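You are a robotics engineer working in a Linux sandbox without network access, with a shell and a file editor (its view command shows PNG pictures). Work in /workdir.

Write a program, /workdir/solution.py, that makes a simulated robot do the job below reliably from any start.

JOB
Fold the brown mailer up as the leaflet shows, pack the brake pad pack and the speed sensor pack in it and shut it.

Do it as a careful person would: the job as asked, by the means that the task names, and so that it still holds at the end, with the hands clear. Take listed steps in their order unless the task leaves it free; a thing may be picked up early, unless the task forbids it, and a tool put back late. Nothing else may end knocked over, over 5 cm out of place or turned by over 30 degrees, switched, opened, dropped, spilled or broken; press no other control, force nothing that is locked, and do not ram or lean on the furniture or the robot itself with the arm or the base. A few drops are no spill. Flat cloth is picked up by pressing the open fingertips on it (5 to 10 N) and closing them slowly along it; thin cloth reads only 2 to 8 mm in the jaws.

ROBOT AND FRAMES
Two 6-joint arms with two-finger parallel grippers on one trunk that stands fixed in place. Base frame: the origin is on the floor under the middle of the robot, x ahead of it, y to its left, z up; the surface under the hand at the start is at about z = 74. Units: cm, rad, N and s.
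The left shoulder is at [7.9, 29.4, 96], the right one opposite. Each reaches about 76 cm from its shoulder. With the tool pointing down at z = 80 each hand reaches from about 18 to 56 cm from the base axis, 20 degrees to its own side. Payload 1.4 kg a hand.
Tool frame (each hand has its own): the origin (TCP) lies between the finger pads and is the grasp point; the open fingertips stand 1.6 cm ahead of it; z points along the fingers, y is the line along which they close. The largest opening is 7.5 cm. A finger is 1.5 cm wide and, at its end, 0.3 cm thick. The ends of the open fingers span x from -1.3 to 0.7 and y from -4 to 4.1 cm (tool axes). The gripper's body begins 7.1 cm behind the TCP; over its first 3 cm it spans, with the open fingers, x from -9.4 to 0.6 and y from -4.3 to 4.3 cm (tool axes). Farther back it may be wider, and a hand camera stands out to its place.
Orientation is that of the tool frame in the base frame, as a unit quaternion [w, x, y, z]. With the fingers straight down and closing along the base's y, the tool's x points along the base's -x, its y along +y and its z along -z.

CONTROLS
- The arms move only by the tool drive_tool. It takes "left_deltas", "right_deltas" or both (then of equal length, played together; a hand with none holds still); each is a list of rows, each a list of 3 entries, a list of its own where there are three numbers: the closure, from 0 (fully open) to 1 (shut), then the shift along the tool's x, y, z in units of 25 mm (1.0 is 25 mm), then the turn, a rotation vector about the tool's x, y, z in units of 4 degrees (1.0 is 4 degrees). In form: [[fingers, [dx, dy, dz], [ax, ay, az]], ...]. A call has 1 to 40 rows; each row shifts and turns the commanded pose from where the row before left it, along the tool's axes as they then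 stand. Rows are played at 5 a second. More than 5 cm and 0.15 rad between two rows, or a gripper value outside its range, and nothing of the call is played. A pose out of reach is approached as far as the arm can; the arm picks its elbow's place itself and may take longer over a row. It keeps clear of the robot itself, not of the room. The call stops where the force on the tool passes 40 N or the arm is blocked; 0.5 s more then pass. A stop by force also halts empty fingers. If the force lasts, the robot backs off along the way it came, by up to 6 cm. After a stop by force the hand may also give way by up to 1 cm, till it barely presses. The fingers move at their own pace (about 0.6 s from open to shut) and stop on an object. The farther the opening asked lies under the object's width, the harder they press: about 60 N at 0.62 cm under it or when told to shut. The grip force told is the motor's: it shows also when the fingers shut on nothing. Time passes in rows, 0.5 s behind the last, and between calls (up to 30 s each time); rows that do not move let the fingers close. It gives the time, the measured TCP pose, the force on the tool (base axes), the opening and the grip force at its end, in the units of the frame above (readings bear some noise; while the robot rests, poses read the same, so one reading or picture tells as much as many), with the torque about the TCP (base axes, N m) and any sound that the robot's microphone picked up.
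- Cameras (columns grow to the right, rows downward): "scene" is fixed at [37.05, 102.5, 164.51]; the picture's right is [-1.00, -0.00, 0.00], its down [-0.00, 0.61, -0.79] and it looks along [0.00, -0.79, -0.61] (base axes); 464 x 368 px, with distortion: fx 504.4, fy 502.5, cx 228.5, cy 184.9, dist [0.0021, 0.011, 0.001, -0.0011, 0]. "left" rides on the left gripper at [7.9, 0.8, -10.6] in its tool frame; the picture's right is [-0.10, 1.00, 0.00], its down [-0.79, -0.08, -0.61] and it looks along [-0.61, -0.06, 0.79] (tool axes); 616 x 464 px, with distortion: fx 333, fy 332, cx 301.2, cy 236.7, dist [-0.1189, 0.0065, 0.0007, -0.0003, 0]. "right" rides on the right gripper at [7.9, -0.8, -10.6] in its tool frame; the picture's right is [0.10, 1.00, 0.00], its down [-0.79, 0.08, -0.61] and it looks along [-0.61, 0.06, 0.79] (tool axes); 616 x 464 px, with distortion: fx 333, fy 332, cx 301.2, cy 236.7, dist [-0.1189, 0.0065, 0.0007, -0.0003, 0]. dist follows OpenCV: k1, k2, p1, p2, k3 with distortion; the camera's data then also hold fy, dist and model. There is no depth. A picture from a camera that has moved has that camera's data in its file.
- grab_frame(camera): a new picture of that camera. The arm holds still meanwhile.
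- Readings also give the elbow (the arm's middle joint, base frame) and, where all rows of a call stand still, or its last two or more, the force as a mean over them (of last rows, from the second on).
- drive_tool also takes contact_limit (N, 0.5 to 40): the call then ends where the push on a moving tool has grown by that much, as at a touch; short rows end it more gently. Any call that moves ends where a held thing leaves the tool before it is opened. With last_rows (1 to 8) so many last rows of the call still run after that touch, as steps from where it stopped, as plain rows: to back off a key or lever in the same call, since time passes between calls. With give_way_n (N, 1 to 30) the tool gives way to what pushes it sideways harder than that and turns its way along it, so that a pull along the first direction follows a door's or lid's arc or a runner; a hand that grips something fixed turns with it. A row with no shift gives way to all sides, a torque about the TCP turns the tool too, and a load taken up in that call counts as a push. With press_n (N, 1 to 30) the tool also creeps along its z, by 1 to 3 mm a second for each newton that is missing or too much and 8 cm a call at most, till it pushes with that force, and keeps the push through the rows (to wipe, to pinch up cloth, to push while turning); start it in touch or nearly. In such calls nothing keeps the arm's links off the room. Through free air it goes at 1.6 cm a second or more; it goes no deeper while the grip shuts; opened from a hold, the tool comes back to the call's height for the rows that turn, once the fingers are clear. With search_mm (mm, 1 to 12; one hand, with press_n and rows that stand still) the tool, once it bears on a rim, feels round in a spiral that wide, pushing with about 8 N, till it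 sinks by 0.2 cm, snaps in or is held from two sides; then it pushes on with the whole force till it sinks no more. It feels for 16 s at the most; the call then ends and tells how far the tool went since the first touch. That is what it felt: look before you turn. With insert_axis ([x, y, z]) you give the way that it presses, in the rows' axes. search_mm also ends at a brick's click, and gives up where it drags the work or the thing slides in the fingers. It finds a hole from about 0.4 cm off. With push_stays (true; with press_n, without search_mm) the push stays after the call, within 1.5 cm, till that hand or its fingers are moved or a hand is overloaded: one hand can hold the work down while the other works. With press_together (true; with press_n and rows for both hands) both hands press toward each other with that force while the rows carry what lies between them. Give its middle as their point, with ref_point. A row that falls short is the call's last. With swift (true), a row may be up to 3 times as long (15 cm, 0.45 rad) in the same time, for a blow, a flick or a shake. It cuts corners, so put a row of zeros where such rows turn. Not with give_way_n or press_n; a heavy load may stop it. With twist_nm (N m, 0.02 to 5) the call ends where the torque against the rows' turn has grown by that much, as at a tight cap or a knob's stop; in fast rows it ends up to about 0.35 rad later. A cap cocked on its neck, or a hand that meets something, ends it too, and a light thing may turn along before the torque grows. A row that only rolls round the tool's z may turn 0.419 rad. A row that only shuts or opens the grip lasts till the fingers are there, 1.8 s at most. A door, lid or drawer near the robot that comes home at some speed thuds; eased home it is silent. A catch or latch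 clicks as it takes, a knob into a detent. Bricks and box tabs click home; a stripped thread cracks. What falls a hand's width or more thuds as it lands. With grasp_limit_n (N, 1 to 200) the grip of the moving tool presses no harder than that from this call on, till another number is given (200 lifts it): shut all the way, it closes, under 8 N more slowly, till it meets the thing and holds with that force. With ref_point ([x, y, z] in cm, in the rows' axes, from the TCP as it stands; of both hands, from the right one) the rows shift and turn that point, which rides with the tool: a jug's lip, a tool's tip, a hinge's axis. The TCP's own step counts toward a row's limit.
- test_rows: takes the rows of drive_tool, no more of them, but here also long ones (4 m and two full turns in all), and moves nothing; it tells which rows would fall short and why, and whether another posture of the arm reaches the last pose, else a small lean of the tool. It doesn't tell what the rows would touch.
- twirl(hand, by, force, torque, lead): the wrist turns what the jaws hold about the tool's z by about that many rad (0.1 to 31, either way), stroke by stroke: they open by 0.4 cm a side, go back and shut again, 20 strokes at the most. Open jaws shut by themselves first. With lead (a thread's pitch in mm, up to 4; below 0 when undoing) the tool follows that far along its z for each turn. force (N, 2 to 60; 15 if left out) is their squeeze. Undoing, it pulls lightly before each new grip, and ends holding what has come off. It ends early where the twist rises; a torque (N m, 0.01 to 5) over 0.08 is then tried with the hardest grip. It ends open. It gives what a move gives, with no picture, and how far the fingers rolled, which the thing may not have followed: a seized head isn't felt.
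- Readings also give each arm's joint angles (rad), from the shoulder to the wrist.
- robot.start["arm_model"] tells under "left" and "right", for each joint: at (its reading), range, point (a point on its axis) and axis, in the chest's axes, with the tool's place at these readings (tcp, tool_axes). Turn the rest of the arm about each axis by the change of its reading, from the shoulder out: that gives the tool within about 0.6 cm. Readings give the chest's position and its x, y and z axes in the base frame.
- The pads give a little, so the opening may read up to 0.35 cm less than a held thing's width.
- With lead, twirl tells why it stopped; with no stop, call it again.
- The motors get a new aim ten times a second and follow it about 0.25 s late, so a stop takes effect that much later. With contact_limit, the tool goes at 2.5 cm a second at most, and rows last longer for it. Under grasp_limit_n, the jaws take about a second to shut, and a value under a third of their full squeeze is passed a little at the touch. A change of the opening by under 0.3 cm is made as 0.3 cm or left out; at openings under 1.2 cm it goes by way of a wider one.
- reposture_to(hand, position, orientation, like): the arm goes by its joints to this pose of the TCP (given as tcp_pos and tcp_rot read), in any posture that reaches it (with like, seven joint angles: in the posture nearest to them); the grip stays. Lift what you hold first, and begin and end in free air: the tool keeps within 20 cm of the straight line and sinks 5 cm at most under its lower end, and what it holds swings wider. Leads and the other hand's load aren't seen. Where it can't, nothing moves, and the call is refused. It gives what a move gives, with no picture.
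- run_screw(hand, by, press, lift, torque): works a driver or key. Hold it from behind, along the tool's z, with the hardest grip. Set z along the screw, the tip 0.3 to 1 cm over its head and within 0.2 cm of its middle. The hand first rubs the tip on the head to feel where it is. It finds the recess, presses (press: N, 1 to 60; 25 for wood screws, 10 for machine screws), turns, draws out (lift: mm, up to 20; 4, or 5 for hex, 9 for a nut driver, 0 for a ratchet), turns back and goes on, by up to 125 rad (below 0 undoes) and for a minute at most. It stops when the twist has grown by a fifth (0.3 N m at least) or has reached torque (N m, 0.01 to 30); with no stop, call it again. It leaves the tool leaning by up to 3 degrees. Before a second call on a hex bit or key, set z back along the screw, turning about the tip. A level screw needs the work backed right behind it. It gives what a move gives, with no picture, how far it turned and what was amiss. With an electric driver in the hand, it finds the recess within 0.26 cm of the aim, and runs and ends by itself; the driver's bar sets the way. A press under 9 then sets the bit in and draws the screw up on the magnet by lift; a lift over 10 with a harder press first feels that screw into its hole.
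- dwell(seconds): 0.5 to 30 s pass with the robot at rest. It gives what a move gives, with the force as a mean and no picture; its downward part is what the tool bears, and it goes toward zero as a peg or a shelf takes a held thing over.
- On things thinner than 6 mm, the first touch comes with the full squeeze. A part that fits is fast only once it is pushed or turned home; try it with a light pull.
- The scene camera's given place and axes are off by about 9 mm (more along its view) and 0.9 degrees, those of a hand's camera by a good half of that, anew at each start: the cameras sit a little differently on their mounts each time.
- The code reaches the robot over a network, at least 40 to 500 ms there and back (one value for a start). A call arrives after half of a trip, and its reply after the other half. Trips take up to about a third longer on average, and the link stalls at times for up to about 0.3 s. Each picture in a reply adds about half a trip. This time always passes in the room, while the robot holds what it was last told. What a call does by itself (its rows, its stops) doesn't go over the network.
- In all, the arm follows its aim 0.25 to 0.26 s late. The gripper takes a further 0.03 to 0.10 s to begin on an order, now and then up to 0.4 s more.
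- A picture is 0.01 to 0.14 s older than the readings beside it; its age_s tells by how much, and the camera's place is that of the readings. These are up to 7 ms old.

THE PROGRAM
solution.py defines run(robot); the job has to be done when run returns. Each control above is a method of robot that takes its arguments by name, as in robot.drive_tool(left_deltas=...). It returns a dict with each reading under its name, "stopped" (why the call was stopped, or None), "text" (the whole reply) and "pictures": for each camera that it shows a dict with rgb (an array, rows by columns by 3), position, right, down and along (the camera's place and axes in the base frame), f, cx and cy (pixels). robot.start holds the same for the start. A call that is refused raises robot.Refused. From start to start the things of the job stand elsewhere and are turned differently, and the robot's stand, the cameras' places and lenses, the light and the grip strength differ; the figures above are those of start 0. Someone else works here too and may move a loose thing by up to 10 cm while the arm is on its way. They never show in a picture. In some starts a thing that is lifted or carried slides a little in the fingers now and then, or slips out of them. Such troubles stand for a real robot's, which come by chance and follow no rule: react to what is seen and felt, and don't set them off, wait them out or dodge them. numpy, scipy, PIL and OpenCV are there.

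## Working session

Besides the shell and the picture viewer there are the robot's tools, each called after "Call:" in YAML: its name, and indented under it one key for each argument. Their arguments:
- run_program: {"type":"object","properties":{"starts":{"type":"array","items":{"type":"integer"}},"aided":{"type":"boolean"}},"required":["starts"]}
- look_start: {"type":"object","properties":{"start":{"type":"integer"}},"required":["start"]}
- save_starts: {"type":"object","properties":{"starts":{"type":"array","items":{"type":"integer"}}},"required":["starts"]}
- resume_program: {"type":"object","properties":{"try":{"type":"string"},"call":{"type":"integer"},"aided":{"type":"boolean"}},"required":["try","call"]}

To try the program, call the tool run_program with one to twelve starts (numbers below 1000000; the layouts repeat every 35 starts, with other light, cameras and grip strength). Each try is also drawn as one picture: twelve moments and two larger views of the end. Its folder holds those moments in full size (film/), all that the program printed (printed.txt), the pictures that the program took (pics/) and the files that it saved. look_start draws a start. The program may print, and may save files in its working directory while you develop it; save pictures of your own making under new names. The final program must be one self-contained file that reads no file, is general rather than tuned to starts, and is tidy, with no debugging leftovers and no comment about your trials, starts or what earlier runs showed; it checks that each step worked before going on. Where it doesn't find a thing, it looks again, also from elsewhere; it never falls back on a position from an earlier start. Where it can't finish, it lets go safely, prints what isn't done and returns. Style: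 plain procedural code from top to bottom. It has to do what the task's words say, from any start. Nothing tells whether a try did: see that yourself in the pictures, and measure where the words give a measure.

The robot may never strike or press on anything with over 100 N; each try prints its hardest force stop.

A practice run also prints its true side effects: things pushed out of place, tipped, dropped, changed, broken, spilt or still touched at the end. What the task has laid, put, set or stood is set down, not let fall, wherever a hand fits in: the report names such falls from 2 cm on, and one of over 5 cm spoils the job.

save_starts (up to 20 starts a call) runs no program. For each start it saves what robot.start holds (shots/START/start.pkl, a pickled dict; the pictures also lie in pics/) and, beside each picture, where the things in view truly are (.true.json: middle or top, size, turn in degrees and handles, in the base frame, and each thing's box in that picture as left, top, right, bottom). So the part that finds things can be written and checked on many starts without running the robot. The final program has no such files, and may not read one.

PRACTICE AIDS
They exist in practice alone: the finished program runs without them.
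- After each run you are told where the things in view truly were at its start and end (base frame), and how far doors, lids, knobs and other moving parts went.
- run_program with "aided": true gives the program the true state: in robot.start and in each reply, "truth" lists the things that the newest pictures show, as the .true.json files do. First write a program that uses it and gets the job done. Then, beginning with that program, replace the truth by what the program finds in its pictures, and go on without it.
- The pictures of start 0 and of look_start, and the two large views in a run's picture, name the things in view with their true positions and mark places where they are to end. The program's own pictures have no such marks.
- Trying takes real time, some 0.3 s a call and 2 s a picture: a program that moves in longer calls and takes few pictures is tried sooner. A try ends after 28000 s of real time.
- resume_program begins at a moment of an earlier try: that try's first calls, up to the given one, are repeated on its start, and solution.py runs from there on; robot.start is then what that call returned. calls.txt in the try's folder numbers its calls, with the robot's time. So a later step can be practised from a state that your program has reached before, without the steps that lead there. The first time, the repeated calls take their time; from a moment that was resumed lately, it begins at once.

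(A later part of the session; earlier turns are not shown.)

View /workdir/runs/159_start43/film.png

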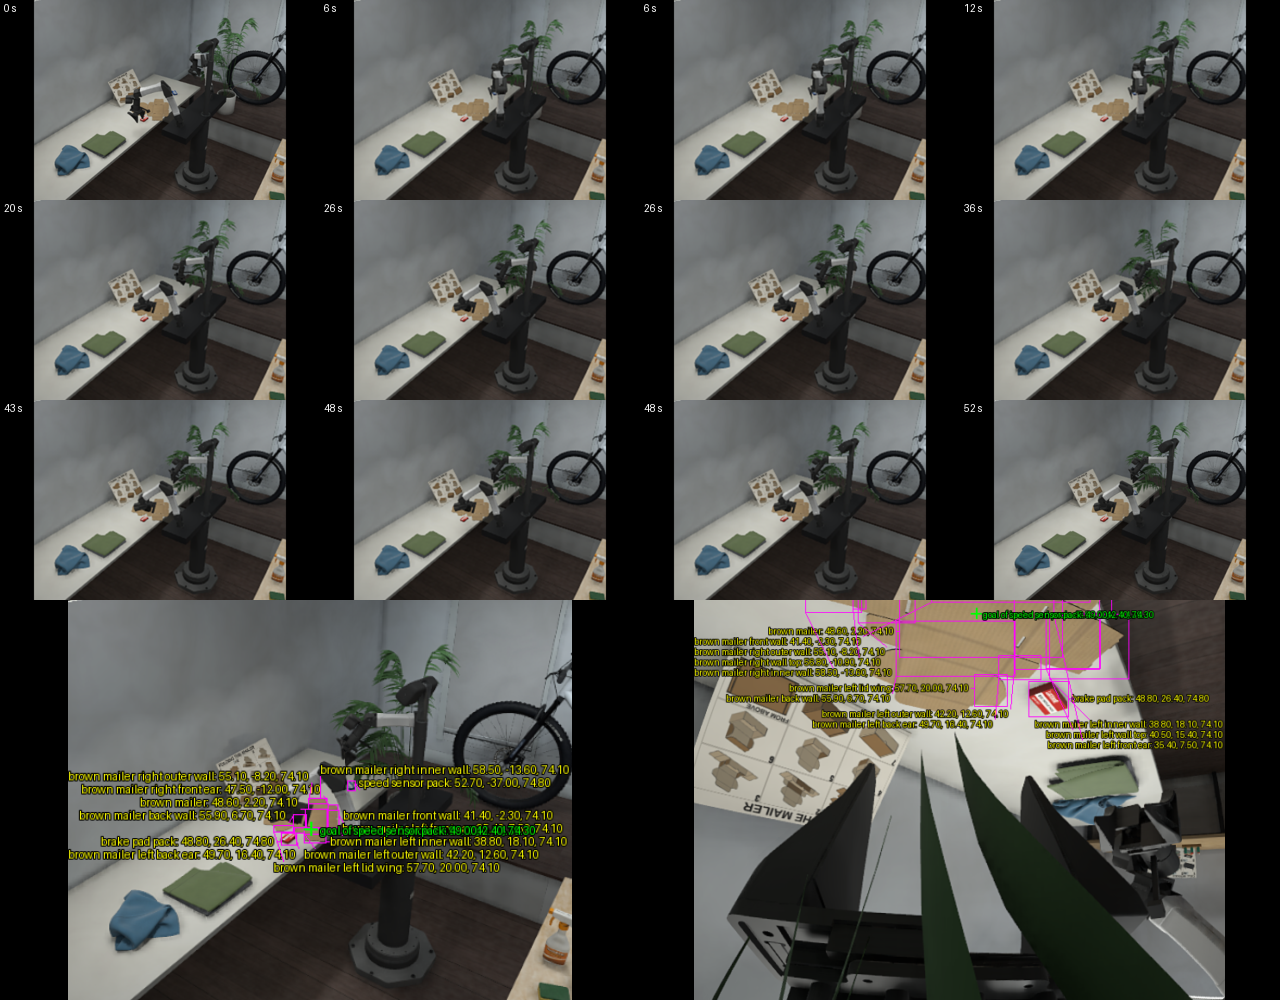

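```bash
cd /workdir && cat src/e_plan.py src/g_hands.py
```

```text
# ---------------------------------------------------------------- choosing how the hands stand

UP = np.array([0.0, 0.0, 1.0])
CHEST = np.array([14.6, 40, 85.3])
FINGERS = 2 * len(FINGER)
TIPS = np.r_[np.tile(FINGER[:, 2] > -0.5, 2), np.zeros(len(BODY) + 11, bool)]
HULL = np.array([[0, 3.3, -0.4, 3.5], [0, -3.3, -0.4, 3.5], [-4.3, 0, -7.3, 8.5], [8.7, 0, -12.1, 3.5]])
SWAYING = ("lid", "tuck", "wing+", "wing-")
COARSE = np.r_[np.tile((FINGER[:, 2] > 1.2) | (FINGER[:, 2] < -2.5), 2), np.ones(len(BODY) + 11, bool)]


def to_room(point):
    origin, B = box_frame(S["box"])
    return origin + B @ np.asarray(point, float)


def to_mailer(points, box=None):
    origin, B = box_frame(S["box"] if box is None else box)
    return (points - origin) @ B


def pokes(toward, spread, tilts, best, step=30):
    """Tool axes that point down and, tilted, toward a heading or beside it, at any roll; with what each costs."""
    options = []
    for tilt in tilts:
        for aside in spread if tilt else [0]:
            R = turn("z", np.degrees(np.arctan2(toward[1], toward[0])) + aside) @ turn("y", -tilt) @ DOWN
            options += [(R @ turn("z", roll), abs(tilt - best) / 150 + abs(aside) / 300) for roll in range(0, 360, step)]
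    return options


def straddles(across, pitches, best=0.0):
    """Tool axes whose fingers close along a line, pitched about it; with what each costs."""
    across = unit(across)
    z = unit(across * across[2] - UP)
    return [(spin(across * np.radians(pitch)) @ frame(z, flip * np.cross(across, z)), abs(pitch - best) / 150)
            for pitch in pitches for flip in (1, -1)]


def clearance(centres, radii, at):
    """How clear an arm's balls are, at a stop, of the card, the table and the packs: 1 is ample, 0 touches.

    The fingertips may touch the panels that the stop names under touch, the whole fingers those under grip.
    """
    local, folds = to_mailer(centres, at.get("box")), dict(S["folds"], **at.get("folds", {}))
    finger = np.arange(len(radii)) < FINGERS
    ample, gap = np.where(finger, 0.5, 1.3), np.full(local.shape[:-1], 99.0)
    for name, near in gaps_to_card(local, folds):
        if name in at.get("clasp", ()):
            continue
        if name in at.get("grip", ()):
            near = near + 99 * finger
        elif name in at.get("touch", ()):
            near = near + 99 * TIPS + 0.4 * finger
        elif name in SWAYING:
            near = near - at.get("sway", 0.1) * np.maximum(local[..., 2] - 3, 0)
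        gap = np.minimum(gap, near)
    gap = np.min([gap, np.where(TIPS, 99, centres[..., 2] - TABLE), gap_to_things(centres)], 0)
    for name, pack in S["packs"].items():
        if name not in at.get("grip", ()):
            near = (centres - pack["at"]) @ turn("z", pack["yaw"]) - [0, 0, pack["size"][2] / 2]
            gap = np.minimum(gap, np.linalg.norm(np.maximum(np.abs(near) - pack["size"] / 2, 0), axis=-1) - 0.5)
    return ((gap - radii) / ample).min(-1)


def gap_to_chest(points):
    return np.linalg.norm(np.maximum(np.abs(points) - CHEST, 0), axis=-1)


def gap_to_body(hand, q):
    """How far the hull that the robot keeps round a hand is from its chest and shoulders."""
    p, R = forward(hand, q)
    centres = np.abs(p[..., None, :] + HULL[:, :3] @ np.swapaxes(R, -1, -2))
    shoulder = np.linalg.norm(np.maximum(np.abs(centres - [6.8, 30, 92]) - [0, 0, 5], 0), axis=-1) - 3.7
    return (np.minimum(gap_to_chest(centres), shoulder) - HULL[:, 3]).min(-1)


def gap_between(a, a_radii, b, b_radii):
    a, b = a[..., COARSE, :], b[..., COARSE, :]
    squares = (a ** 2).sum(-1)[..., :, None] + (b ** 2).sum(-1)[..., None, :] - 2 * a @ np.swapaxes(b, -1, -2)
    return (np.sqrt(np.maximum(squares, 0)) - a_radii[COARSE, None] - b_radii[COARSE]).min((-1, -2))


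def rate(hand, way, options, keep):
    """The best of the options (axes, cost, shift) for a hand to go a way: (score, axes, shift, balls at each stop)."""
    axes, costs = np.array([o[0] for o in options]), np.array([o[1] for o in options])
    shifts = np.array([o[2] if len(o) > 2 else np.zeros(3) for o in options])
    costs = costs + 0.25 * (S["attempt"] > 0) * np.random.default_rng(S["attempt"]).random(len(costs))
    poses, score = [], np.ones(len(options))
    for s in way:
        origin, B = box_frame(s.get("box", S["box"]))
        R = B @ s["R"] @ axes
        p = origin + (s["tip"] + shifts @ s["R"].T) @ B.T - TIP * R[..., 2]
        poses.append((p, R))
        q, room = joints_for(hand, p, R)
        room = np.minimum(room, 1.5 * room_outside(hand, q))
        aim = q + effort(hand, q, (s["force"].reshape(2, 3) @ B.T).ravel())
        lead = np.linalg.norm(forward(hand, aim)[0] - p, axis=1)
        score = np.min([score, (room - 0.01) / 0.15, (14 - lead) / 1.5, (gap_to_body(hand, np.stack([q, aim])).min(0) - 1) / 2.5], 0)
    alive, balls = np.nonzero(score > 0)[0], []
    if not len(alive):
        return []
    for s, (p, R) in zip(way, poses):
        balls.append(arm_balls(hand, inverse(hand, p[alive], R[alive])[0], s["opening"]))
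        score[alive] = np.minimum(score[alive], clearance(*balls[-1], s))
    centres = np.stack([b[0] for b in balls], 1).astype(np.float32)
    order = [k for k in np.argsort(costs[alive] - score[alive])[:keep] if score[alive[k]] > 0]
    return [dict(hand=hand, score=score[alive[k]], cost=costs[alive[k]], axes=axes[alive[k]], shift=shifts[alive[k]], balls=centres[k],
                 radii=balls[0][1]) for k in order]


def grips(inward, pitches, best=0.0):
    """Tool axes, in a flat panel's frame, that take it by its faces; with what each costs."""
    z = np.r_[inward, 0.0]
    return [(turn("z", p) @ frame(z, flip * np.cross(UP, z)), abs(p - best) / 150) for p in pitches for flip in (1, -1)]


def shifted(options, shifts):
    """Each of the options at each of some shifts (x, y, z, cost)."""
    return [(R, cost + shift[3], np.array(shift[:3], float)) for R, cost in options for shift in shifts]


def holding_way(way):
    return [stop([0, 0, 0.3], force=-20 * UP, folds=s.get("folds", {}), touch=s.get("under", ("base", "outer+", "outer-"))) for s in way]


def holds(spots, tilts=(0, 15, 28, 40, 50)):
    """Ways to press a closed hand on any of some spots (x, y, z, cost)."""
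    return shifted([(R, np.arccos(-R[2, 2]) / 4) for R, _ in pokes([1, 0], range(0, 360, 30), tilts, 0)[::2]], spots)


def standing(hand, q=None):
    """An arm where it is, or at a posture, in the form of a rated option."""
    q = S[hand]["q"] if q is None else q
    centres, radii = arm_balls(hand, q + deflection(q, S[hand]["errors"]), S[hand]["opening"])
    return dict(hand=hand, score=1.0, cost=0.0, balls=centres[None], radii=radii)


def gap_to_other(plan):
    """How far a hand is, at the first stop of its plan, from the other arm where that is now."""
    return gap_between(plan["balls"][0], plan["radii"], standing(OTHER[plan["hand"]])["balls"][0], plan["radii"])


def best_plan(way, options, other_way=None, other_options=None, hands=HANDS):
    """Which hand goes a way and how, and how the other goes its own (without one, it stays where it is); or None."""
    best, plan = -9.0, None
    for hand in hands:
        firsts = rate(hand, way, options, 40)
        seconds = rate(OTHER[hand], other_way, other_options, 250) if firsts and other_way else [standing(OTHER[hand])]
        count = min(len(way), len(other_way or way))
        for first in firsts if seconds else []:
            if first["score"] - first["cost"] <= best:
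                break
            apart = gap_between(first["balls"][:count], first["radii"], np.array([s["balls"][:count] for s in seconds]), first["radii"]).min(1)
            score = np.minimum(np.minimum([s["score"] for s in seconds], (apart - 2.5) / 3.5), first["score"])
            total = np.where(score > 0, score - first["cost"] - [s["cost"] for s in seconds], -9)
            if total.max() > best:
                k = total.argmax()
                best, plan = total[k], dict(first, score=score[k], other=seconds[k])
    return plan


def homes_round(steps, reach):
    """Poses on a grid about the box's home, the nearest first, that are on the table and off other things."""
    shifts = steps * (np.array(list(np.ndindex(*[2 * n + 1 for n in reach]))) - reach)
    margin = min(8, S["inside"][cell(S["home"])])
    return [home for home in S["home"] + shifts[np.argsort(np.linalg.norm(shifts * [1.2, 1, 0.3], axis=1))]
            if 32 < home[0] < 51 and S["inside"][cell(home)] >= margin and gap_to_things(corners_of(home, S["folds"])).min() > 1.5]


def choose(way, options, other_way=None, other_options=None, hands=HANDS):
    """The best plan; where there is none, or at first a poor one, a pose with a better one becomes the box's home."""
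    plan, kept = best_plan(way, options, other_way, other_options, hands), S["home"]
    best = plan["score"] + 0.1 if plan else 0.0
    if not plan or plan["score"] < 0.2 and S["attempt"] < 2:
        for steps, reach, enough in (([2, 3, 8], (1, 2, 1), 0.5), ([3.5, 4, 11], (3, 5, 6), 0.3), ([1.5, 2, 4], (1, 1, 1), 0.6)):
            for home in homes_round(steps, reach):
                there = [stops and [dict(s, box=home) for s in stops] for stops in (way, other_way)]
                other = best < enough and best_plan(there[0], options, there[1], other_options, hands)
                if other and other["score"] > best + 0.05:
                    S["home"], best = home, other["score"]
        dev_note("home", S["home"], best)
    if not plan or S["home"] is not kept:
        raise Hitch("the hands need more room for this")
    dev_plan(plan)
    return plan


def in_room(plan, way):
    """A way in the mailer's frame, as the chosen hand goes it."""
    stops = []
    for s in way:
        origin, B = box_frame(s.get("box", S["box"]))
        stops.append(dict(s, tip=origin + B @ (s["tip"] + s["R"] @ plan["shift"]), R=B @ s["R"] @ plan["axes"], force=(s["force"].reshape(2, 3) @ B.T).ravel()))
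    return stops


def free_route(hand, end, opening):
    """The corners of a route by the joints to a posture, over or round whatever is in the way."""
    arm, other, side = S[hand], S[OTHER[hand]], SIDE[hand]
    ends, obstacle = np.array([arm["q"], end]), arm_balls(OTHER[hand], other["q"], other["opening"])
    outmost = arm["outmost"] - 0.27 if hemmed_in(hand) else max(*side * ends[:, 0], min(0.45, arm["outmost"]))
    chance, least, t = np.random.default_rng(0), np.inf, np.linspace(0, 1, 12)[:, None]
    for attempt in range(400):
        noise = chance.normal(0, [0.3, 0.15, 0.15, 0.2, 0.2, 0.3], (2, 6))
        if attempt < 80:
            vias, widest = ends + [0, -0.12 * min(attempt, 3 + attempt % 3), 0, 0, 0, 0] + noise * (attempt > 5), outmost
        else:
            vias, widest = best[1:3] + noise * chance.random((2, 1)) ** 2, np.maximum(outmost, side * ends[:, 0])
        vias[:, 0] = side * np.minimum(side * vias[:, 0], widest)
        corners = np.r_[ends[:1], within_limits(vias, 0.06), ends[1:]]
        path = np.concatenate([a + (b - a) * t for a, b in zip(corners[:-1], corners[1:])])
        centres, radii = arm_balls(hand, path + deflection(arm["q"], arm["errors"]), opening)
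        clear = np.min([clearance(centres, radii + arm["load"] * TIPS, {}) / 2.5, gap_between(centres, radii, *obstacle) / 5,
                        gap_to_body(hand, path) / 2.5, room_outside(hand, path) / 0.04], 0)
        tips = forward(hand, path)[0]
        needed = np.minimum(min(clear[0], 1) + np.linalg.norm(tips - tips[0], axis=1) / 8 - 0.15,
                            min(clear[-1], 1) + np.linalg.norm(tips - tips[-1], axis=1) / 8 - 0.15)
        lack = np.linalg.norm(np.maximum(np.minimum(needed, 1) - clear, 0))
        cost = lack + 0.1 * np.linalg.norm(np.diff(corners, axis=0), axis=1).sum()
        if not lack or cost < least:
            best, least = corners, cost
            dev_lack(lack)
        if not lack:
            break
    dev_travel(hand, attempt)
    return best


def travel(hand, goal):
    """Goes to a stop through free air. An arm that is held up goes back the way it came."""
    arm = S[hand]
    start, end = arm["q"], within_limits(joints_for(hand, goal["tip"] - TIP * goal["R"][:, 2], goal["R"])[0])
    corners, route, bumps = free_route(hand, end, max(arm["asked"], goal["opening"])), [], len(arm["bumps"])
    for a, b in zip(corners[:-1], corners[1:]):
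        rows = int(np.ceil(max(np.linalg.norm(forward(hand, a)[0] - forward(hand, b)[0]) / 3.5, np.abs(a - b).max() / 0.125)))
        route += [(a + (b - a) * k / rows, arm["asked"], np.zeros(6)) for k in range(1, rows + 1)]
    route.append((end, goal["opening"], np.zeros(6)))
    if not play({hand: against_friction(hand, route)}) and np.abs(end - arm["q"]).max() > 0.1 or len(arm["bumps"]) > bumps:
        gone = int(np.argmin([np.abs(q - arm["q"]).max() for q, _, _ in route]))
        play({hand: against_friction(hand, route[:gone][::-1] + [(start, *route[0][1:])])})
        raise Hitch("the %s arm was stopped on its way" % hand)
    # In free air, what the joints miss tells how far the motors' aim has strayed from where it is thought to be.
    miss = end - arm["q"] + BACKLASH * arm["lag"]
    dev_miss(hand, goal, miss)
    arm["aim"] = arm["aim"] - np.clip(0.8 * miss - 0.5 * np.clip(miss, -0.012, 0.012), -0.06, 0.06) * (not arm["load"])
    if goal["exact"]:
        settle(hand, goal)


def reaches(hand, goal):
    """Goes to a stop that can be done without. Says whether it got there."""
    try:
        travel(hand, goal)
    except Hitch:
        return False
    return True


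def get_to(hand, goal):
    """Goes to a stop, if need be by other routes."""
    if not any(reaches(hand, goal) for _ in range(4)):
        travel(hand, goal)


# ---------------------------------------------------------------- what every step needs

ALL = tuple(PANELS)
MARK = {1: "+", -1: "-"}


def posture_stop(hand, q):
    """The stop of an open hand at a posture that is given for the left arm, and mirrored for the right."""
    p, R = true_pose(hand, np.array(q) * [SIDE[hand], 1, 1, 1, SIDE[hand], SIDE[hand]])
    return stop(p + TIP * R[:, 2], R, JAW)


def withdraw(hands=HANDS, fully=False):
    """Takes hands to where they are out of the way and their cameras see the mailer; fully, to their shoulders."""
    for hand in hands:
        aside = np.clip(SIDE[hand] * S["box"][1], -25, 0) + np.clip(SIDE[hand] * S["box"][1] - 10, 0, 25) * hemmed_in(OTHER[hand])
        swing = min(0.45 + aside / 45, S[hand]["outmost"] - 0.27 * hemmed_in(hand), widest_swing(hand))
        rest = posture_stop(hand, [swing, -0.07, 1.6, 1.45, 0, 0] if fully or hemmed_in(hand) else [swing, 0.36, 1.85, 1.29, -1.03, 1.1])
        if np.linalg.norm(pose_of(hand)[0] - rest["tip"]) > 4:
            get_to(hand, rest)


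def free_hands():
    return [hand for hand in HANDS if np.linalg.norm(S[hand]["force"]) < 3]


def observe(worked=None, stir=1.0):
    """Brings the belief up to date with a picture from each hand that bears no load. Says whether they fit."""
    return track([look(hand) for hand in free_hands()], worked, stir)


def overlooks(point):
    """Ways for a hand to stand off a point so that its camera sees it past the chest; with what each costs."""
    return [(R, 1 + R[2, 2] + max(1 - gap_to_chest(to_room(point + R @ [4, 0, -13])) / 9, 0), -15 * R[:, 2])
            for R, _ in pokes([1, 0], range(0, 360, 30), (0, 25, 50), 0)]


def views_round(count):
    """Views of the mailer from postures that differ as much as they can."""
    views = []
    for hand in HANDS:
        withdraw([OTHER[hand]])
        way, taken = [stop([0, 2, 4], opening=JAW)], [S[hand]["q"]]
        goals = [in_room(plan, way)[0] for plan in rate(hand, way, overlooks(way[0]["tip"]), 999) if plan["score"] > 0.9 and gap_to_other(plan) > 6]
        postures = np.array([inverse(hand, goal["tip"], goal["R"])[0] for goal in goals])
        for _ in range(count if goals else 0):
            k = np.linalg.norm((postures[:, None] - taken) * [2, 2, 2, 1, 1, 0.4], axis=2).min(1).argmax()
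            taken.append(postures[k])
            if reaches(hand, goals[k]):
                views.append(look(hand))
    withdraw()
    return views


def go(plan, way):
    if not move(plan["hand"], in_room(plan, way)):
        raise Hitch("the %s hand was held up" % plan["hand"])


def approach(plan, first):
    """The chosen hand comes to a stop and makes sure from there where the mailer is."""
    travel(plan["hand"], in_room(plan, [first])[0])
    before = S["box"].copy()
    if not observe(stir=0.5) or np.abs((S["box"] - before) * [1, 1, 0.3]).max() > 2.5:
        raise Hitch("the mailer is not where it was")


def follow(plan, way):
    approach(plan, way[0])
    go(plan, way[1:])


def press(plan, force):
    """Sets a closed hand on its spot and keeps it pressing there."""
    follow(plan, [stop([0, 0, 4]), stop([0, 0, 1.1], exact=0.25), stop([0, 0, 0.3], step=0.3), stop([0, 0, 0.3], force=-force * UP)])
    if plan["hand"] in free_hands():
        raise Hitch("the %s hand cannot hold the mailer down" % plan["hand"])


def let_go(hand, opening=0.0):
    """Takes the load off a hand, opens it if asked, and draws it back along its fingers or upward."""
    tip, R = pose_of(hand)
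    move(hand, [stop(tip, R, S[hand]["asked"])])
    if opening:
        jaws(hand, opening, 3)
    away = -R[:, 2] if opening else unit(UP - R[:, 2])
    for back in (6.5 * away, 4 * away, 2 * (away + UP), 2 * away, 2 * UP):
        q, room = joints_for(hand, tip + back - TIP * R[:, 2], R)
        if room > 0 and gap_to_body(hand, q) > 1 and gap_to_other(standing(hand, q)) > min(gap_to_other(standing(hand)) - 0.5, 4):
            return move(hand, [stop(tip + back, R, S[hand]["asked"], step=2)])


def hands_off():
    """Sets down what is carried, and lets go of everything."""
    S.pop("hold", None)
    for hand in sorted(HANDS, key=lambda hand: np.linalg.norm(S[hand]["force"])):
        tip, R = pose_of(hand)
        if S[hand]["load"] and S[hand]["squeeze"] > 8:
            for height in np.arange(tip[2] - 1, TABLE, -1):
                lower = stop([*tip[:2], height], R, S[hand]["asked"], step=0.5, near=1.2)
                if joints_for(hand, lower["tip"] - TIP * R[:, 2], R)[1] < 0 or not move(hand, [lower]):
                    break
        S[hand]["load"] = 0.0
        if tip[2] < TABLE + 22:
            let_go(hand, np.clip(S[hand]["asked"] + 1.4, 3, JAW))


def take_stock(worked):
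    """Looks at what a step has done, if need be from other sides."""
    withdraw(free_hands())
    if not observe(worked):
        hands_off()
        anywhere = {name: range(0, 121, 8) for name in ALL[1:] if S["folds"][name] > 10}
        if not any(track(views_round(count), {**worked, **anywhere}, 2.0) for count in (3, 5)):
            raise Hitch("the mailer is not to be seen")


def achieve(what, done, step, worked=None, tries=4):
    """Repeats a step until the pictures show that it is done; worked names the creases that it bends."""
    outer, S["attempt"] = S["attempt"], 0
    while not done():
        attempt = S["attempt"]
        if attempt == tries:
            raise Hitch("could not " + what)
        try:
            step()
        except Hitch as hitch:
            print("%s: %s" % (what, hitch))
            hands_off()
        S["attempt"] = attempt + 1
        take_stock(worked or {})
        if S.get("hold") and not done():
            release()
            take_stock(worked or {})
        dev_step(what)
    S["attempt"] = outer


def riding(name, point, folds, **more):
    """A stop that rides on a panel."""
    R, t = folded(dict(S["folds"], **folds))[name]
    return stop(R @ np.asarray(point, float) + t, R, folds=folds, **more)
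```

Call:
look_start:
  start: 43

```text
t: 0.0
left_tcp_pos: [32.91, 52.02, 95.15]
left_tcp_rot: [0.004, -0.008, 1.0, 0.014]
left_wrist_force: [-1.2, -0.4, -0.7]
left_ft_torque: [0.01, -0.04, 0.01]
left_opening: 7.5
left_finger_force: 0.2
left_joint angles: [-0.607, 0.412, 0.0, 1.438, 1.269, 1.588, -0.592]
left_elbow: [16.29, 37.22, 120.2]
right_tcp_pos: [32.47, -53.05, 95.2]
right_tcp_rot: [0.007, 0.009, 1.0, -0.006]
right_wrist_force: [-0.2, -0.1, 0.1]
right_ft_torque: [-0.05, -0.03, -0.02]
right_opening: 7.5
right_finger_force: 0.1
right_joint angles: [-0.641, 0.426, 0.0, 1.414, 1.281, 1.573, -0.625]
right_elbow: [16.3, -37.69, 120.0]
chest position: [0.01, -0.01, 96.0]
chest axes: [[1.0, -0.0004, 0.0], [0.0004, 1.0, 0.0], [0.0, 0.0, 1.0]]
pictures: runs/160_start43/pics/000_scene.png, runs/160_start43/pics/000_right.png, runs/160_start43/pics/000_left.png
```

```bash
cd /workdir && cat src/a_arm.py
```

```text
"""Folds a mailer from its flat blank, lays two packs in it and shuts it.

The mailer is a model of hinged panels. Its pose and its crease angles are fitted to the hand cameras' pictures,
together with the arms' own errors. A step is a way of fingertip stops in the mailer's frame (origin in the middle
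of the base, y toward the lid); the hands stand so that they keep clear, and the step is repeated until the pictures
show that it is done. Lengths are in cm, forces in N, creases and headings in degrees, joints in rad.
"""

import re

import cv2
import numpy as np
from scipy.optimize import least_squares
from scipy.spatial.transform import Rotation

TABLE = 74.0
HANDS = ("left", "right")
SIDE = {"left": 1, "right": -1}
OTHER = {"left": "right", "right": "left"}
DOWN = np.diag([-1.0, 1.0, -1.0])
TIP = 1.6
JAW = 7.5
BACKLASH = np.array([3.2, 1.5, 0.5, 3.3, 3.3, 4.5]) * 1e-3
DRAG_UP = np.array([6.0, 23.0, 13.0, 22.0, 19.0, 19.0]) * 1e-3
DRAG_DOWN = np.array([6.0, 29.0, 20.0, 24.0, 20.0, 19.0]) * 1e-3
STIFFNESS = np.array([80.0, 80.0, 80.0, 10.0, 10.0, 10.0])
# An arm's errors: joint offsets, camera shift and turn, sag of four joints, shoulder shift and turn.
ERROR_MEAN = np.r_[np.zeros(12), 0.008, 0.009, 0.011, -0.005, 0, 0, 0, 0, -0.008, 0]
ERROR_SPREAD = np.r_[0.012, 0.02, 0.02, 0.035, 0.035, 0.04, [0.5] * 3, [0.008] * 3, [0.006] * 4, 0.6, 0.4, 0.25, [0.006] * 3]

S = {}


class Hitch(Exception):
    """A step could not be done this time."""


# ---------------------------------------------------------------- geometry

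def turn(axis, degrees):
    return Rotation.from_euler(axis, degrees, degrees=True).as_matrix()


def spin(vector):
    return cv2.Rodrigues(np.asarray(vector, float))[0]


def unspin(R):
    return Rotation.from_matrix(R).as_rotvec()


def unit(v):
    v = np.asarray(v, float)
    return v / np.linalg.norm(v)


def frame(z, x):
    z = unit(z)
    x = unit(np.asarray(x, float) - z * np.dot(x, z))
    return np.c_[x, np.cross(z, x), z]


def wrap(degrees):
    return (degrees + 180.0) % 360.0 - 180.0


# ---------------------------------------------------------------- the arms

def about(axis, angle):
    """The turn about one of the three axes, for any number of angles."""
    R = np.zeros(np.shape(angle) + (3, 3))
    a, b = (axis + 1) % 3, (axis + 2) % 3
    R[..., axis, axis] = 1
    R[..., a, a] = R[..., b, b] = np.cos(angle)
    R[..., b, a] = np.sin(angle)
    R[..., a, b] = -R[..., b, a]
    return R


def links(hand, q):
    """The shoulder, the elbow, the forearm's end and the wrist, for any number of postures."""
    slopes = np.stack([0 * q[..., 0] + np.pi / 2, q[..., 1], q[..., 1] + q[..., 2] - 0.2402, q[..., 1:4].sum(-1)])
    lengths = np.array([2, 26.4, 25.22, 7.4]).reshape((4,) + (1,) * (q.ndim - 1))
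    out, up = np.cumsum(lengths * np.sin(slopes), 0), np.cumsum(lengths * np.cos(slopes), 0)
    return np.stack([6 + out * np.cos(q[..., 0]), 30 * SIDE[hand] + out * np.sin(q[..., 0]), 96 + up], -1)


def forward(hand, q):
    """The TCP's pose at the given joint angles, as the robot reckons it."""
    R = about(2, q[..., 0]) @ about(1, q[..., 1:4].sum(-1) - np.pi) @ about(0, q[..., 4]) @ about(2, q[..., 5]) @ DOWN
    return links(hand, q)[3] + 16.63 * R[..., 2] + 4.4 * R[..., 0], R


def inverse(hand, p, R):
    """The joint angles for poses, and the room that is left to the nearest limit (below 0: out of reach)."""
    w = p - 16.63 * R[..., 2] - 4.4 * R[..., 0] - [6, 30 * SIDE[hand], 96]
    yaw = np.arctan2(w[..., 1], w[..., 0])
    M = about(2, -yaw) @ R @ DOWN
    pitch, roll = np.arctan2(M[..., 0, 2], M[..., 2, 2]), np.arctan2(M[..., 1, 0], M[..., 1, 1])
    lean = -np.arcsin(np.clip(M[..., 1, 2], -1, 1))
    out, up = np.hypot(w[..., 0], w[..., 1]) - 2 + 7.4 * np.sin(pitch), w[..., 2] + 7.4 * np.cos(pitch)
    span = np.hypot(out, up)
    bend = np.arccos(np.clip((span ** 2 - 26.4 ** 2 - 25.22 ** 2) / (2 * 26.4 * 25.22), -1, 1))
    shoulder = np.arctan2(out, up) - np.arctan2(25.22 * np.sin(bend), 26.4 + 25.22 * np.cos(bend))
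    elbow = bend + 0.2402
    q = np.stack([yaw, shoulder, elbow, pitch - shoulder - elbow + np.pi, lean, roll], -1)
    return q, np.min([(51.62 - span) / 10, 1.536 - abs(q[..., 3]), 1.536 - abs(lean), 2.06 - abs(roll), 3.05 - elbow], 0)


def deflection(q, errors):
    """How far the links stand from what the motors read: offsets, and sag under their own weight."""
    q = q.T
    pitch = q[1] + q[2] + q[3] - np.pi
    wrist = -np.sin(pitch) * (7.4 + 5.6 * np.cos(q[4]))
    elbow = wrist + 50.4 * np.sin(q[1] + q[2] - 0.2402)
    shoulder = elbow + 92.4 * np.sin(q[1])
    load = np.array([0 * pitch, shoulder / 100, elbow / 50, wrist / 10, np.sin(q[4]) * np.cos(pitch), 0 * pitch]).T
    return errors[:6] + np.r_[0, errors[12:16], 0] * load


def true_pose(hand, q, lag=0.0, errors=None):
    errors = S[hand]["errors"] if errors is None else errors
    p, R = forward(hand, q + deflection(q, errors) - BACKLASH * lag)
    foot, lean = np.array([6, 30 * SIDE[hand], 92.0]), spin(errors[19:22])
    return foot + lean @ (p - foot) + errors[16:19], lean @ R


def joints_for(hand, p, R):
    """The motor angles that truly bring the TCP to any number of poses, and the room left to the limits."""
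    errors = S[hand]["errors"]
    foot, lean = np.array([6, 30 * SIDE[hand], 92.0]), spin(errors[19:22])
    q, room = inverse(hand, foot + (p - errors[16:19] - foot) @ lean, lean.T @ R)
    q = q - deflection(q - deflection(q, errors), errors)
    return q, np.minimum(room, ([1.536, 1.536, 2.06] - abs(q[..., 3:])).min(-1))


def effort(hand, q, force):
    """How far the motors have to aim beyond any number of postures for the fingertips to push with a force and a torque."""
    if not np.any(force):
        return 0 * q
    (p, R), (moved, turned) = forward(hand, q[..., None, :]), forward(hand, q[..., None, :] + 1e-5 * np.eye(6))
    twist = (turned @ np.swapaxes(R, -1, -2))[..., [2, 0, 1], [1, 2, 0]]
    return ((moved - p + TIP * (turned - R)[..., 2]) @ force[:3] / 100 + twist @ force[3:]) / 1e-5 / STIFFNESS


def listen(reply):
    S["clicks"] += str(reply.get("heard")).count("click")
    return reply


def take_readings(reply):
    S["reply"] = listen(reply)
    for hand in HANDS:
        arm, j, side = S[hand], reply[hand + "_joint angles"], SIDE[hand]
        arm["q"] = np.array([-side * j[0], j[1], j[3], j[4], side * (j[5] - np.pi / 2), side * j[6]])
        arm["opening"], arm["squeeze"] = reply[hand + "_opening"], reply[hand + "_finger_force"]
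        arm.setdefault("aim", arm["q"].copy())
        arm.setdefault("asked", arm["opening"])
        pull = arm["aim"] - arm["q"] - effort(hand, arm["q"], arm["force"])
        arm["lag"] = np.clip(pull / np.where(pull > 0, DRAG_UP, DRAG_DOWN), -1, 1)


def set_up(robot):
    S.clear()
    S.update(robot=robot, box=np.array([200.0, 0, 0]), home=np.array([43.0, 0, -90]), folds=dict(FLAT), packs={}, clicks=0, fixed={}, attempt=0,
             inside=np.full(GRID.shape[:2], 99.0), apart=np.full(GRID.shape[:2], 99.0),
             spread=np.diag(np.r_[np.zeros(FOLDS.stop), ERROR_SPREAD, ERROR_SPREAD] ** 2))
    for hand in HANDS:
        S[hand] = {"errors": ERROR_MEAN.copy(), "force": np.zeros(6), "load": 0.0, "whites": [], "outmost": 2.0, "bumps": []}
    take_readings(robot.start)


def pose_of(hand):
    """Where the fingertips truly are, and the tool's axes."""
    p, R = true_pose(hand, S[hand]["q"], S[hand]["lag"])
    return p + TIP * R[:, 2], R


def rows_for(aims):
    """For each hand, the rows that take it through its list of (motor aim, opening), and the aims before and after each row."""
    count = max(len(steps) for steps in aims.values())
    steps = {hand: [(S[hand]["aim"], None)] + list(s) + [s[-1]] * (count - len(s)) for hand, s in aims.items()}
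    rows, ends = {hand: [] for hand in aims}, {hand: [s[0]] for hand, s in steps.items()}
    for k in range(count):
        parts = 1
        for hand, s in steps.items():
            (p0, R0), (p1, R1) = forward(hand, s[k][0]), forward(hand, s[k + 1][0])
            parts = max(parts, int(max(np.linalg.norm(p1 - p0) / 4.6, np.linalg.norm(unspin(R0.T @ R1)) / 0.14)) + 1)
        for hand, s in steps.items():
            between, closure = np.linspace(s[k][0], s[k + 1][0], parts + 1), float(np.clip(1 - s[k + 1][1] / JAW, 0, 1))
            for q0, q1 in zip(between[:-1], between[1:]):
                (p0, R0), (p1, R1) = forward(hand, q0), forward(hand, q1)
                rows[hand].append([closure, (R0.T @ (p1 - p0) / 2.5).tolist(), (np.degrees(unspin(R0.T @ R1)) / 4).tolist()])
                ends[hand].append((q1, s[k + 1][1]))
    return rows, ends


def hemmed_in(hand):
    """Whether an arm has so little room on its own side that it has to stay in front of the chest."""
    return S[hand]["outmost"] < -0.3


def widest_swing(hand):
    return min([S[hand]["outmost"]] + [SIDE[hand] * bump[0] - 0.05 for bump in S[hand]["bumps"]])


def room_outside(hand, q):
    """How far any number of postures are from the leaves on an arm's outer side, and from where it has bumped into something."""
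    swing = SIDE[hand] * q[..., 0]
    room = S[hand]["outmost"] + 0.08 - swing
    for bump in S[hand]["bumps"]:
        room = np.minimum(room, np.maximum(SIDE[hand] * bump[0] - 0.01 - swing, np.abs(q[..., 1] - bump[1] - 0.03) - 0.15))
    return room


def note_bump(hand, reason):
    """Notes the posture of an arm that something holds up on its outer side."""
    arm, side = S[hand], SIDE[hand]
    swing, lead = side * arm["q"][0], side * (arm["aim"][0] - arm["q"][0])
    held_up = hand + " hand): the arm was blocked" in reason if reason else lead > 0.035
    if hand + " hand)" in reason and swing > 0 and pose_of(hand)[0][2] > TABLE + 15:
        arm["bumps"].append(arm["q"][:2] - [0.3 * side * (lead < 0), 0])
        dev_note("knock", hand, arm["q"] * 100)
    elif held_up and ("upper arm on something outside" in reason or hemmed_in(hand) and swing > arm["outmost"] - 0.12 and not arm["force"].any()):
        arm["bumps"].append(arm["q"][:2])
        dev_note("bump", hand, arm["q"] * 100)


def take_stop(reason, moving):
    """A stop takes the load off both hands; after a harmless one, a hand that was holding the work takes it up again."""
    # A light pinch reads as a lost thing, and a hard push together with the joints' friction as an overload.
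    pushing_hard = [hand + " hand): the force" for hand in HANDS if np.linalg.norm(S[hand]["force"][:3]) > 14.5]
    S["harmless"] = any(why in reason for why in ["left the tool", "blocked"] + pushing_hard)
    holding = {hand: [(q, S[hand]["asked"]) for q in np.linspace(S[hand]["q"], S[hand]["aim"], 6)[1:]]
               for hand in HANDS if S["harmless"] and hand not in moving and S[hand]["force"].any()}
    for hand in HANDS:
        S[hand].update(aim=S[hand]["q"].copy(), force=S[hand]["force"] * (hand in holding))
    if holding and not play(holding):
        S["harmless"] = False


def play(aims):
    """Plays, for each hand named, a list of (motor aim, opening). Says whether all of it was played."""
    rows, ends = rows_for(aims)
    total = len(next(iter(rows.values())))
    for first in range(0, total, 40):
        reply = S["robot"].drive_tool(**{hand + "_deltas": rows[hand][first:first + 40] for hand in rows})
        short = re.search(r"as far as the arm can: row (\d+).*?short by ([\d.]+) cm", reply["text"])
        played = first + int(short[1]) if short else min(first + 40, total)
        for hand in rows:
            (before, _), (aim, asked) = ends[hand][played - 1:played + 1]
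            missed = min(float(short[2]) / (2.5 * np.linalg.norm(rows[hand][played - 1][1]) + 0.01), 1) if short else 0
            S[hand].update(aim=aim + missed * (before - aim), asked=asked)
        take_readings(reply)
        dev_reply(reply)
        for hand in rows:
            note_bump(hand, reply["stopped"] or "")
        if reply["stopped"]:
            take_stop(reply["stopped"], rows)
            return False
        if short:
            S["harmless"] = False
            for hand in rows:
                S[hand]["force"] = np.zeros(6)
            return False
    return True


def within_limits(q, margin=0.0):
    return np.clip(q, np.add([-2.5, -1.5, 0.27, -1.53, -1.53, -2.05], margin), np.subtract([2.5, 2.05, 3.04, 1.53, 1.53, 2.05], margin))


def against_friction(hand, route):
    """For a route of (posture, opening, force), motor aims that lead each joint by its friction and its load."""
    arm = S[hand]
    lag, before, aims = arm["lag"], arm["q"], []
    for q, opening, force in route:
        lag = np.clip(lag + (q - before) / 0.003, -1, 1)
        # An arm that stays too far behind its aim counts as blocked.
        force = force * 13 / max(13, np.linalg.norm(forward(hand, q + effort(hand, q, force))[0] - forward(hand, q)[0]))
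        before, arm["force"] = q, force
        lead = lag * (np.where(lag > 0, DRAG_UP, DRAG_DOWN) + BACKLASH) + effort(hand, q, force)
        aims.append((within_limits(q + lead), opening))
    return aims


def stop(tip, R=np.eye(3), opening=0.0, force=(0, 0, 0), step=1.5, exact=0.0, **more):
    """A point on a hand's way: step is its pace there in cm a row, exact how near it has to come."""
    return dict(tip=np.asarray(tip, float), R=R, opening=opening, force=np.r_[force, 0, 0, 0.0][:6], step=step, exact=exact, **more)


def route_through(hand, way):
    route, last = [], stop(*pose_of(hand), opening=S[hand]["asked"], force=S[hand]["force"])
    for goal in way:
        swing = unspin(last["R"].T @ goal["R"])
        rows = max(np.linalg.norm(goal["tip"] - last["tip"]) / goal["step"], np.linalg.norm(swing) / min(0.13, 0.1 * goal["step"]),
                   np.linalg.norm(goal["force"] - last["force"]) / 3, abs(goal["opening"] - last["opening"]) / goal["step"] / 1.5)
        rows = goal.get("rows", int(rows) + 1)
        for t in np.arange(1, rows + 1) / rows:
            tip, opening, force = [last[key] + (goal[key] - last[key]) * t for key in ("tip", "opening", "force")]
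            R = last["R"] @ spin(swing * t)
            q, room = joints_for(hand, tip - TIP * R[:, 2], R)
            if room < -0.1:
                raise Hitch("a pose is out of the %s arm's reach" % hand)
            route.append((q, opening, force))
        last = goal
    return route


def move(hand, way):
    """Takes the fingertips along a way of stops. Says whether nothing stopped them."""
    first = 0
    for k, goal in enumerate(way):
        if goal["exact"] or goal.get("pause") or S.get('verbose',0)>1 or k == len(way) - 1:
            for _ in range(3):
                aims = against_friction(hand, route_through(hand, way[first:k + 1]))
                if play({hand: aims + aims[-1:] * int(goal.get("pause", 0) / 0.2)}):
                    break
                first += int(np.argmin([np.linalg.norm(pose_of(hand)[0] - s["tip"]) for s in way[first:k + 1]]))
                if not S["harmless"] or np.linalg.norm(pose_of(hand)[0] - way[first]["tip"]) > 3:
                    return False
            if goal["exact"]:
                settle(hand, goal)
            dev_stop(hand, goal)
            if np.linalg.norm(pose_of(hand)[0] - goal["tip"]) > goal.get("near", 99):
                return False
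            first = k + 1
    return True


def settle(hand, goal, tries=4):
    """Corrects each joint by what it still misses."""
    arm = S[hand]
    wanted = joints_for(hand, goal["tip"] - TIP * goal["R"][:, 2], goal["R"])[0]
    for _ in range(tries):
        if not goal["exact"] < np.linalg.norm(pose_of(hand)[0] - goal["tip"]) < goal.get("mend", 1.2):
            break
        miss = wanted - (arm["q"] - BACKLASH * arm["lag"])
        drag = np.where(miss > 0, DRAG_UP, -DRAG_DOWN)
        rest = arm["q"] + effort(hand, arm["q"], arm["force"])
        aim = np.where((arm["aim"] - rest) / drag > 0.4, arm["aim"] + miss, rest + miss + 0.8 * drag)
        aim = np.where(np.abs(miss) > [0.0012, 0.0015, 0.0015, 0.003, 0.004, 0.01], aim, arm["aim"])
        if not play({hand: [(within_limits(aim), arm["asked"])]}):
            break


def jaws(hand, opening, rows=2):
    play({hand: [(S[hand]["aim"], opening)] * rows})


def wait(seconds):
    take_readings(S["robot"].dwell(seconds=seconds))
```

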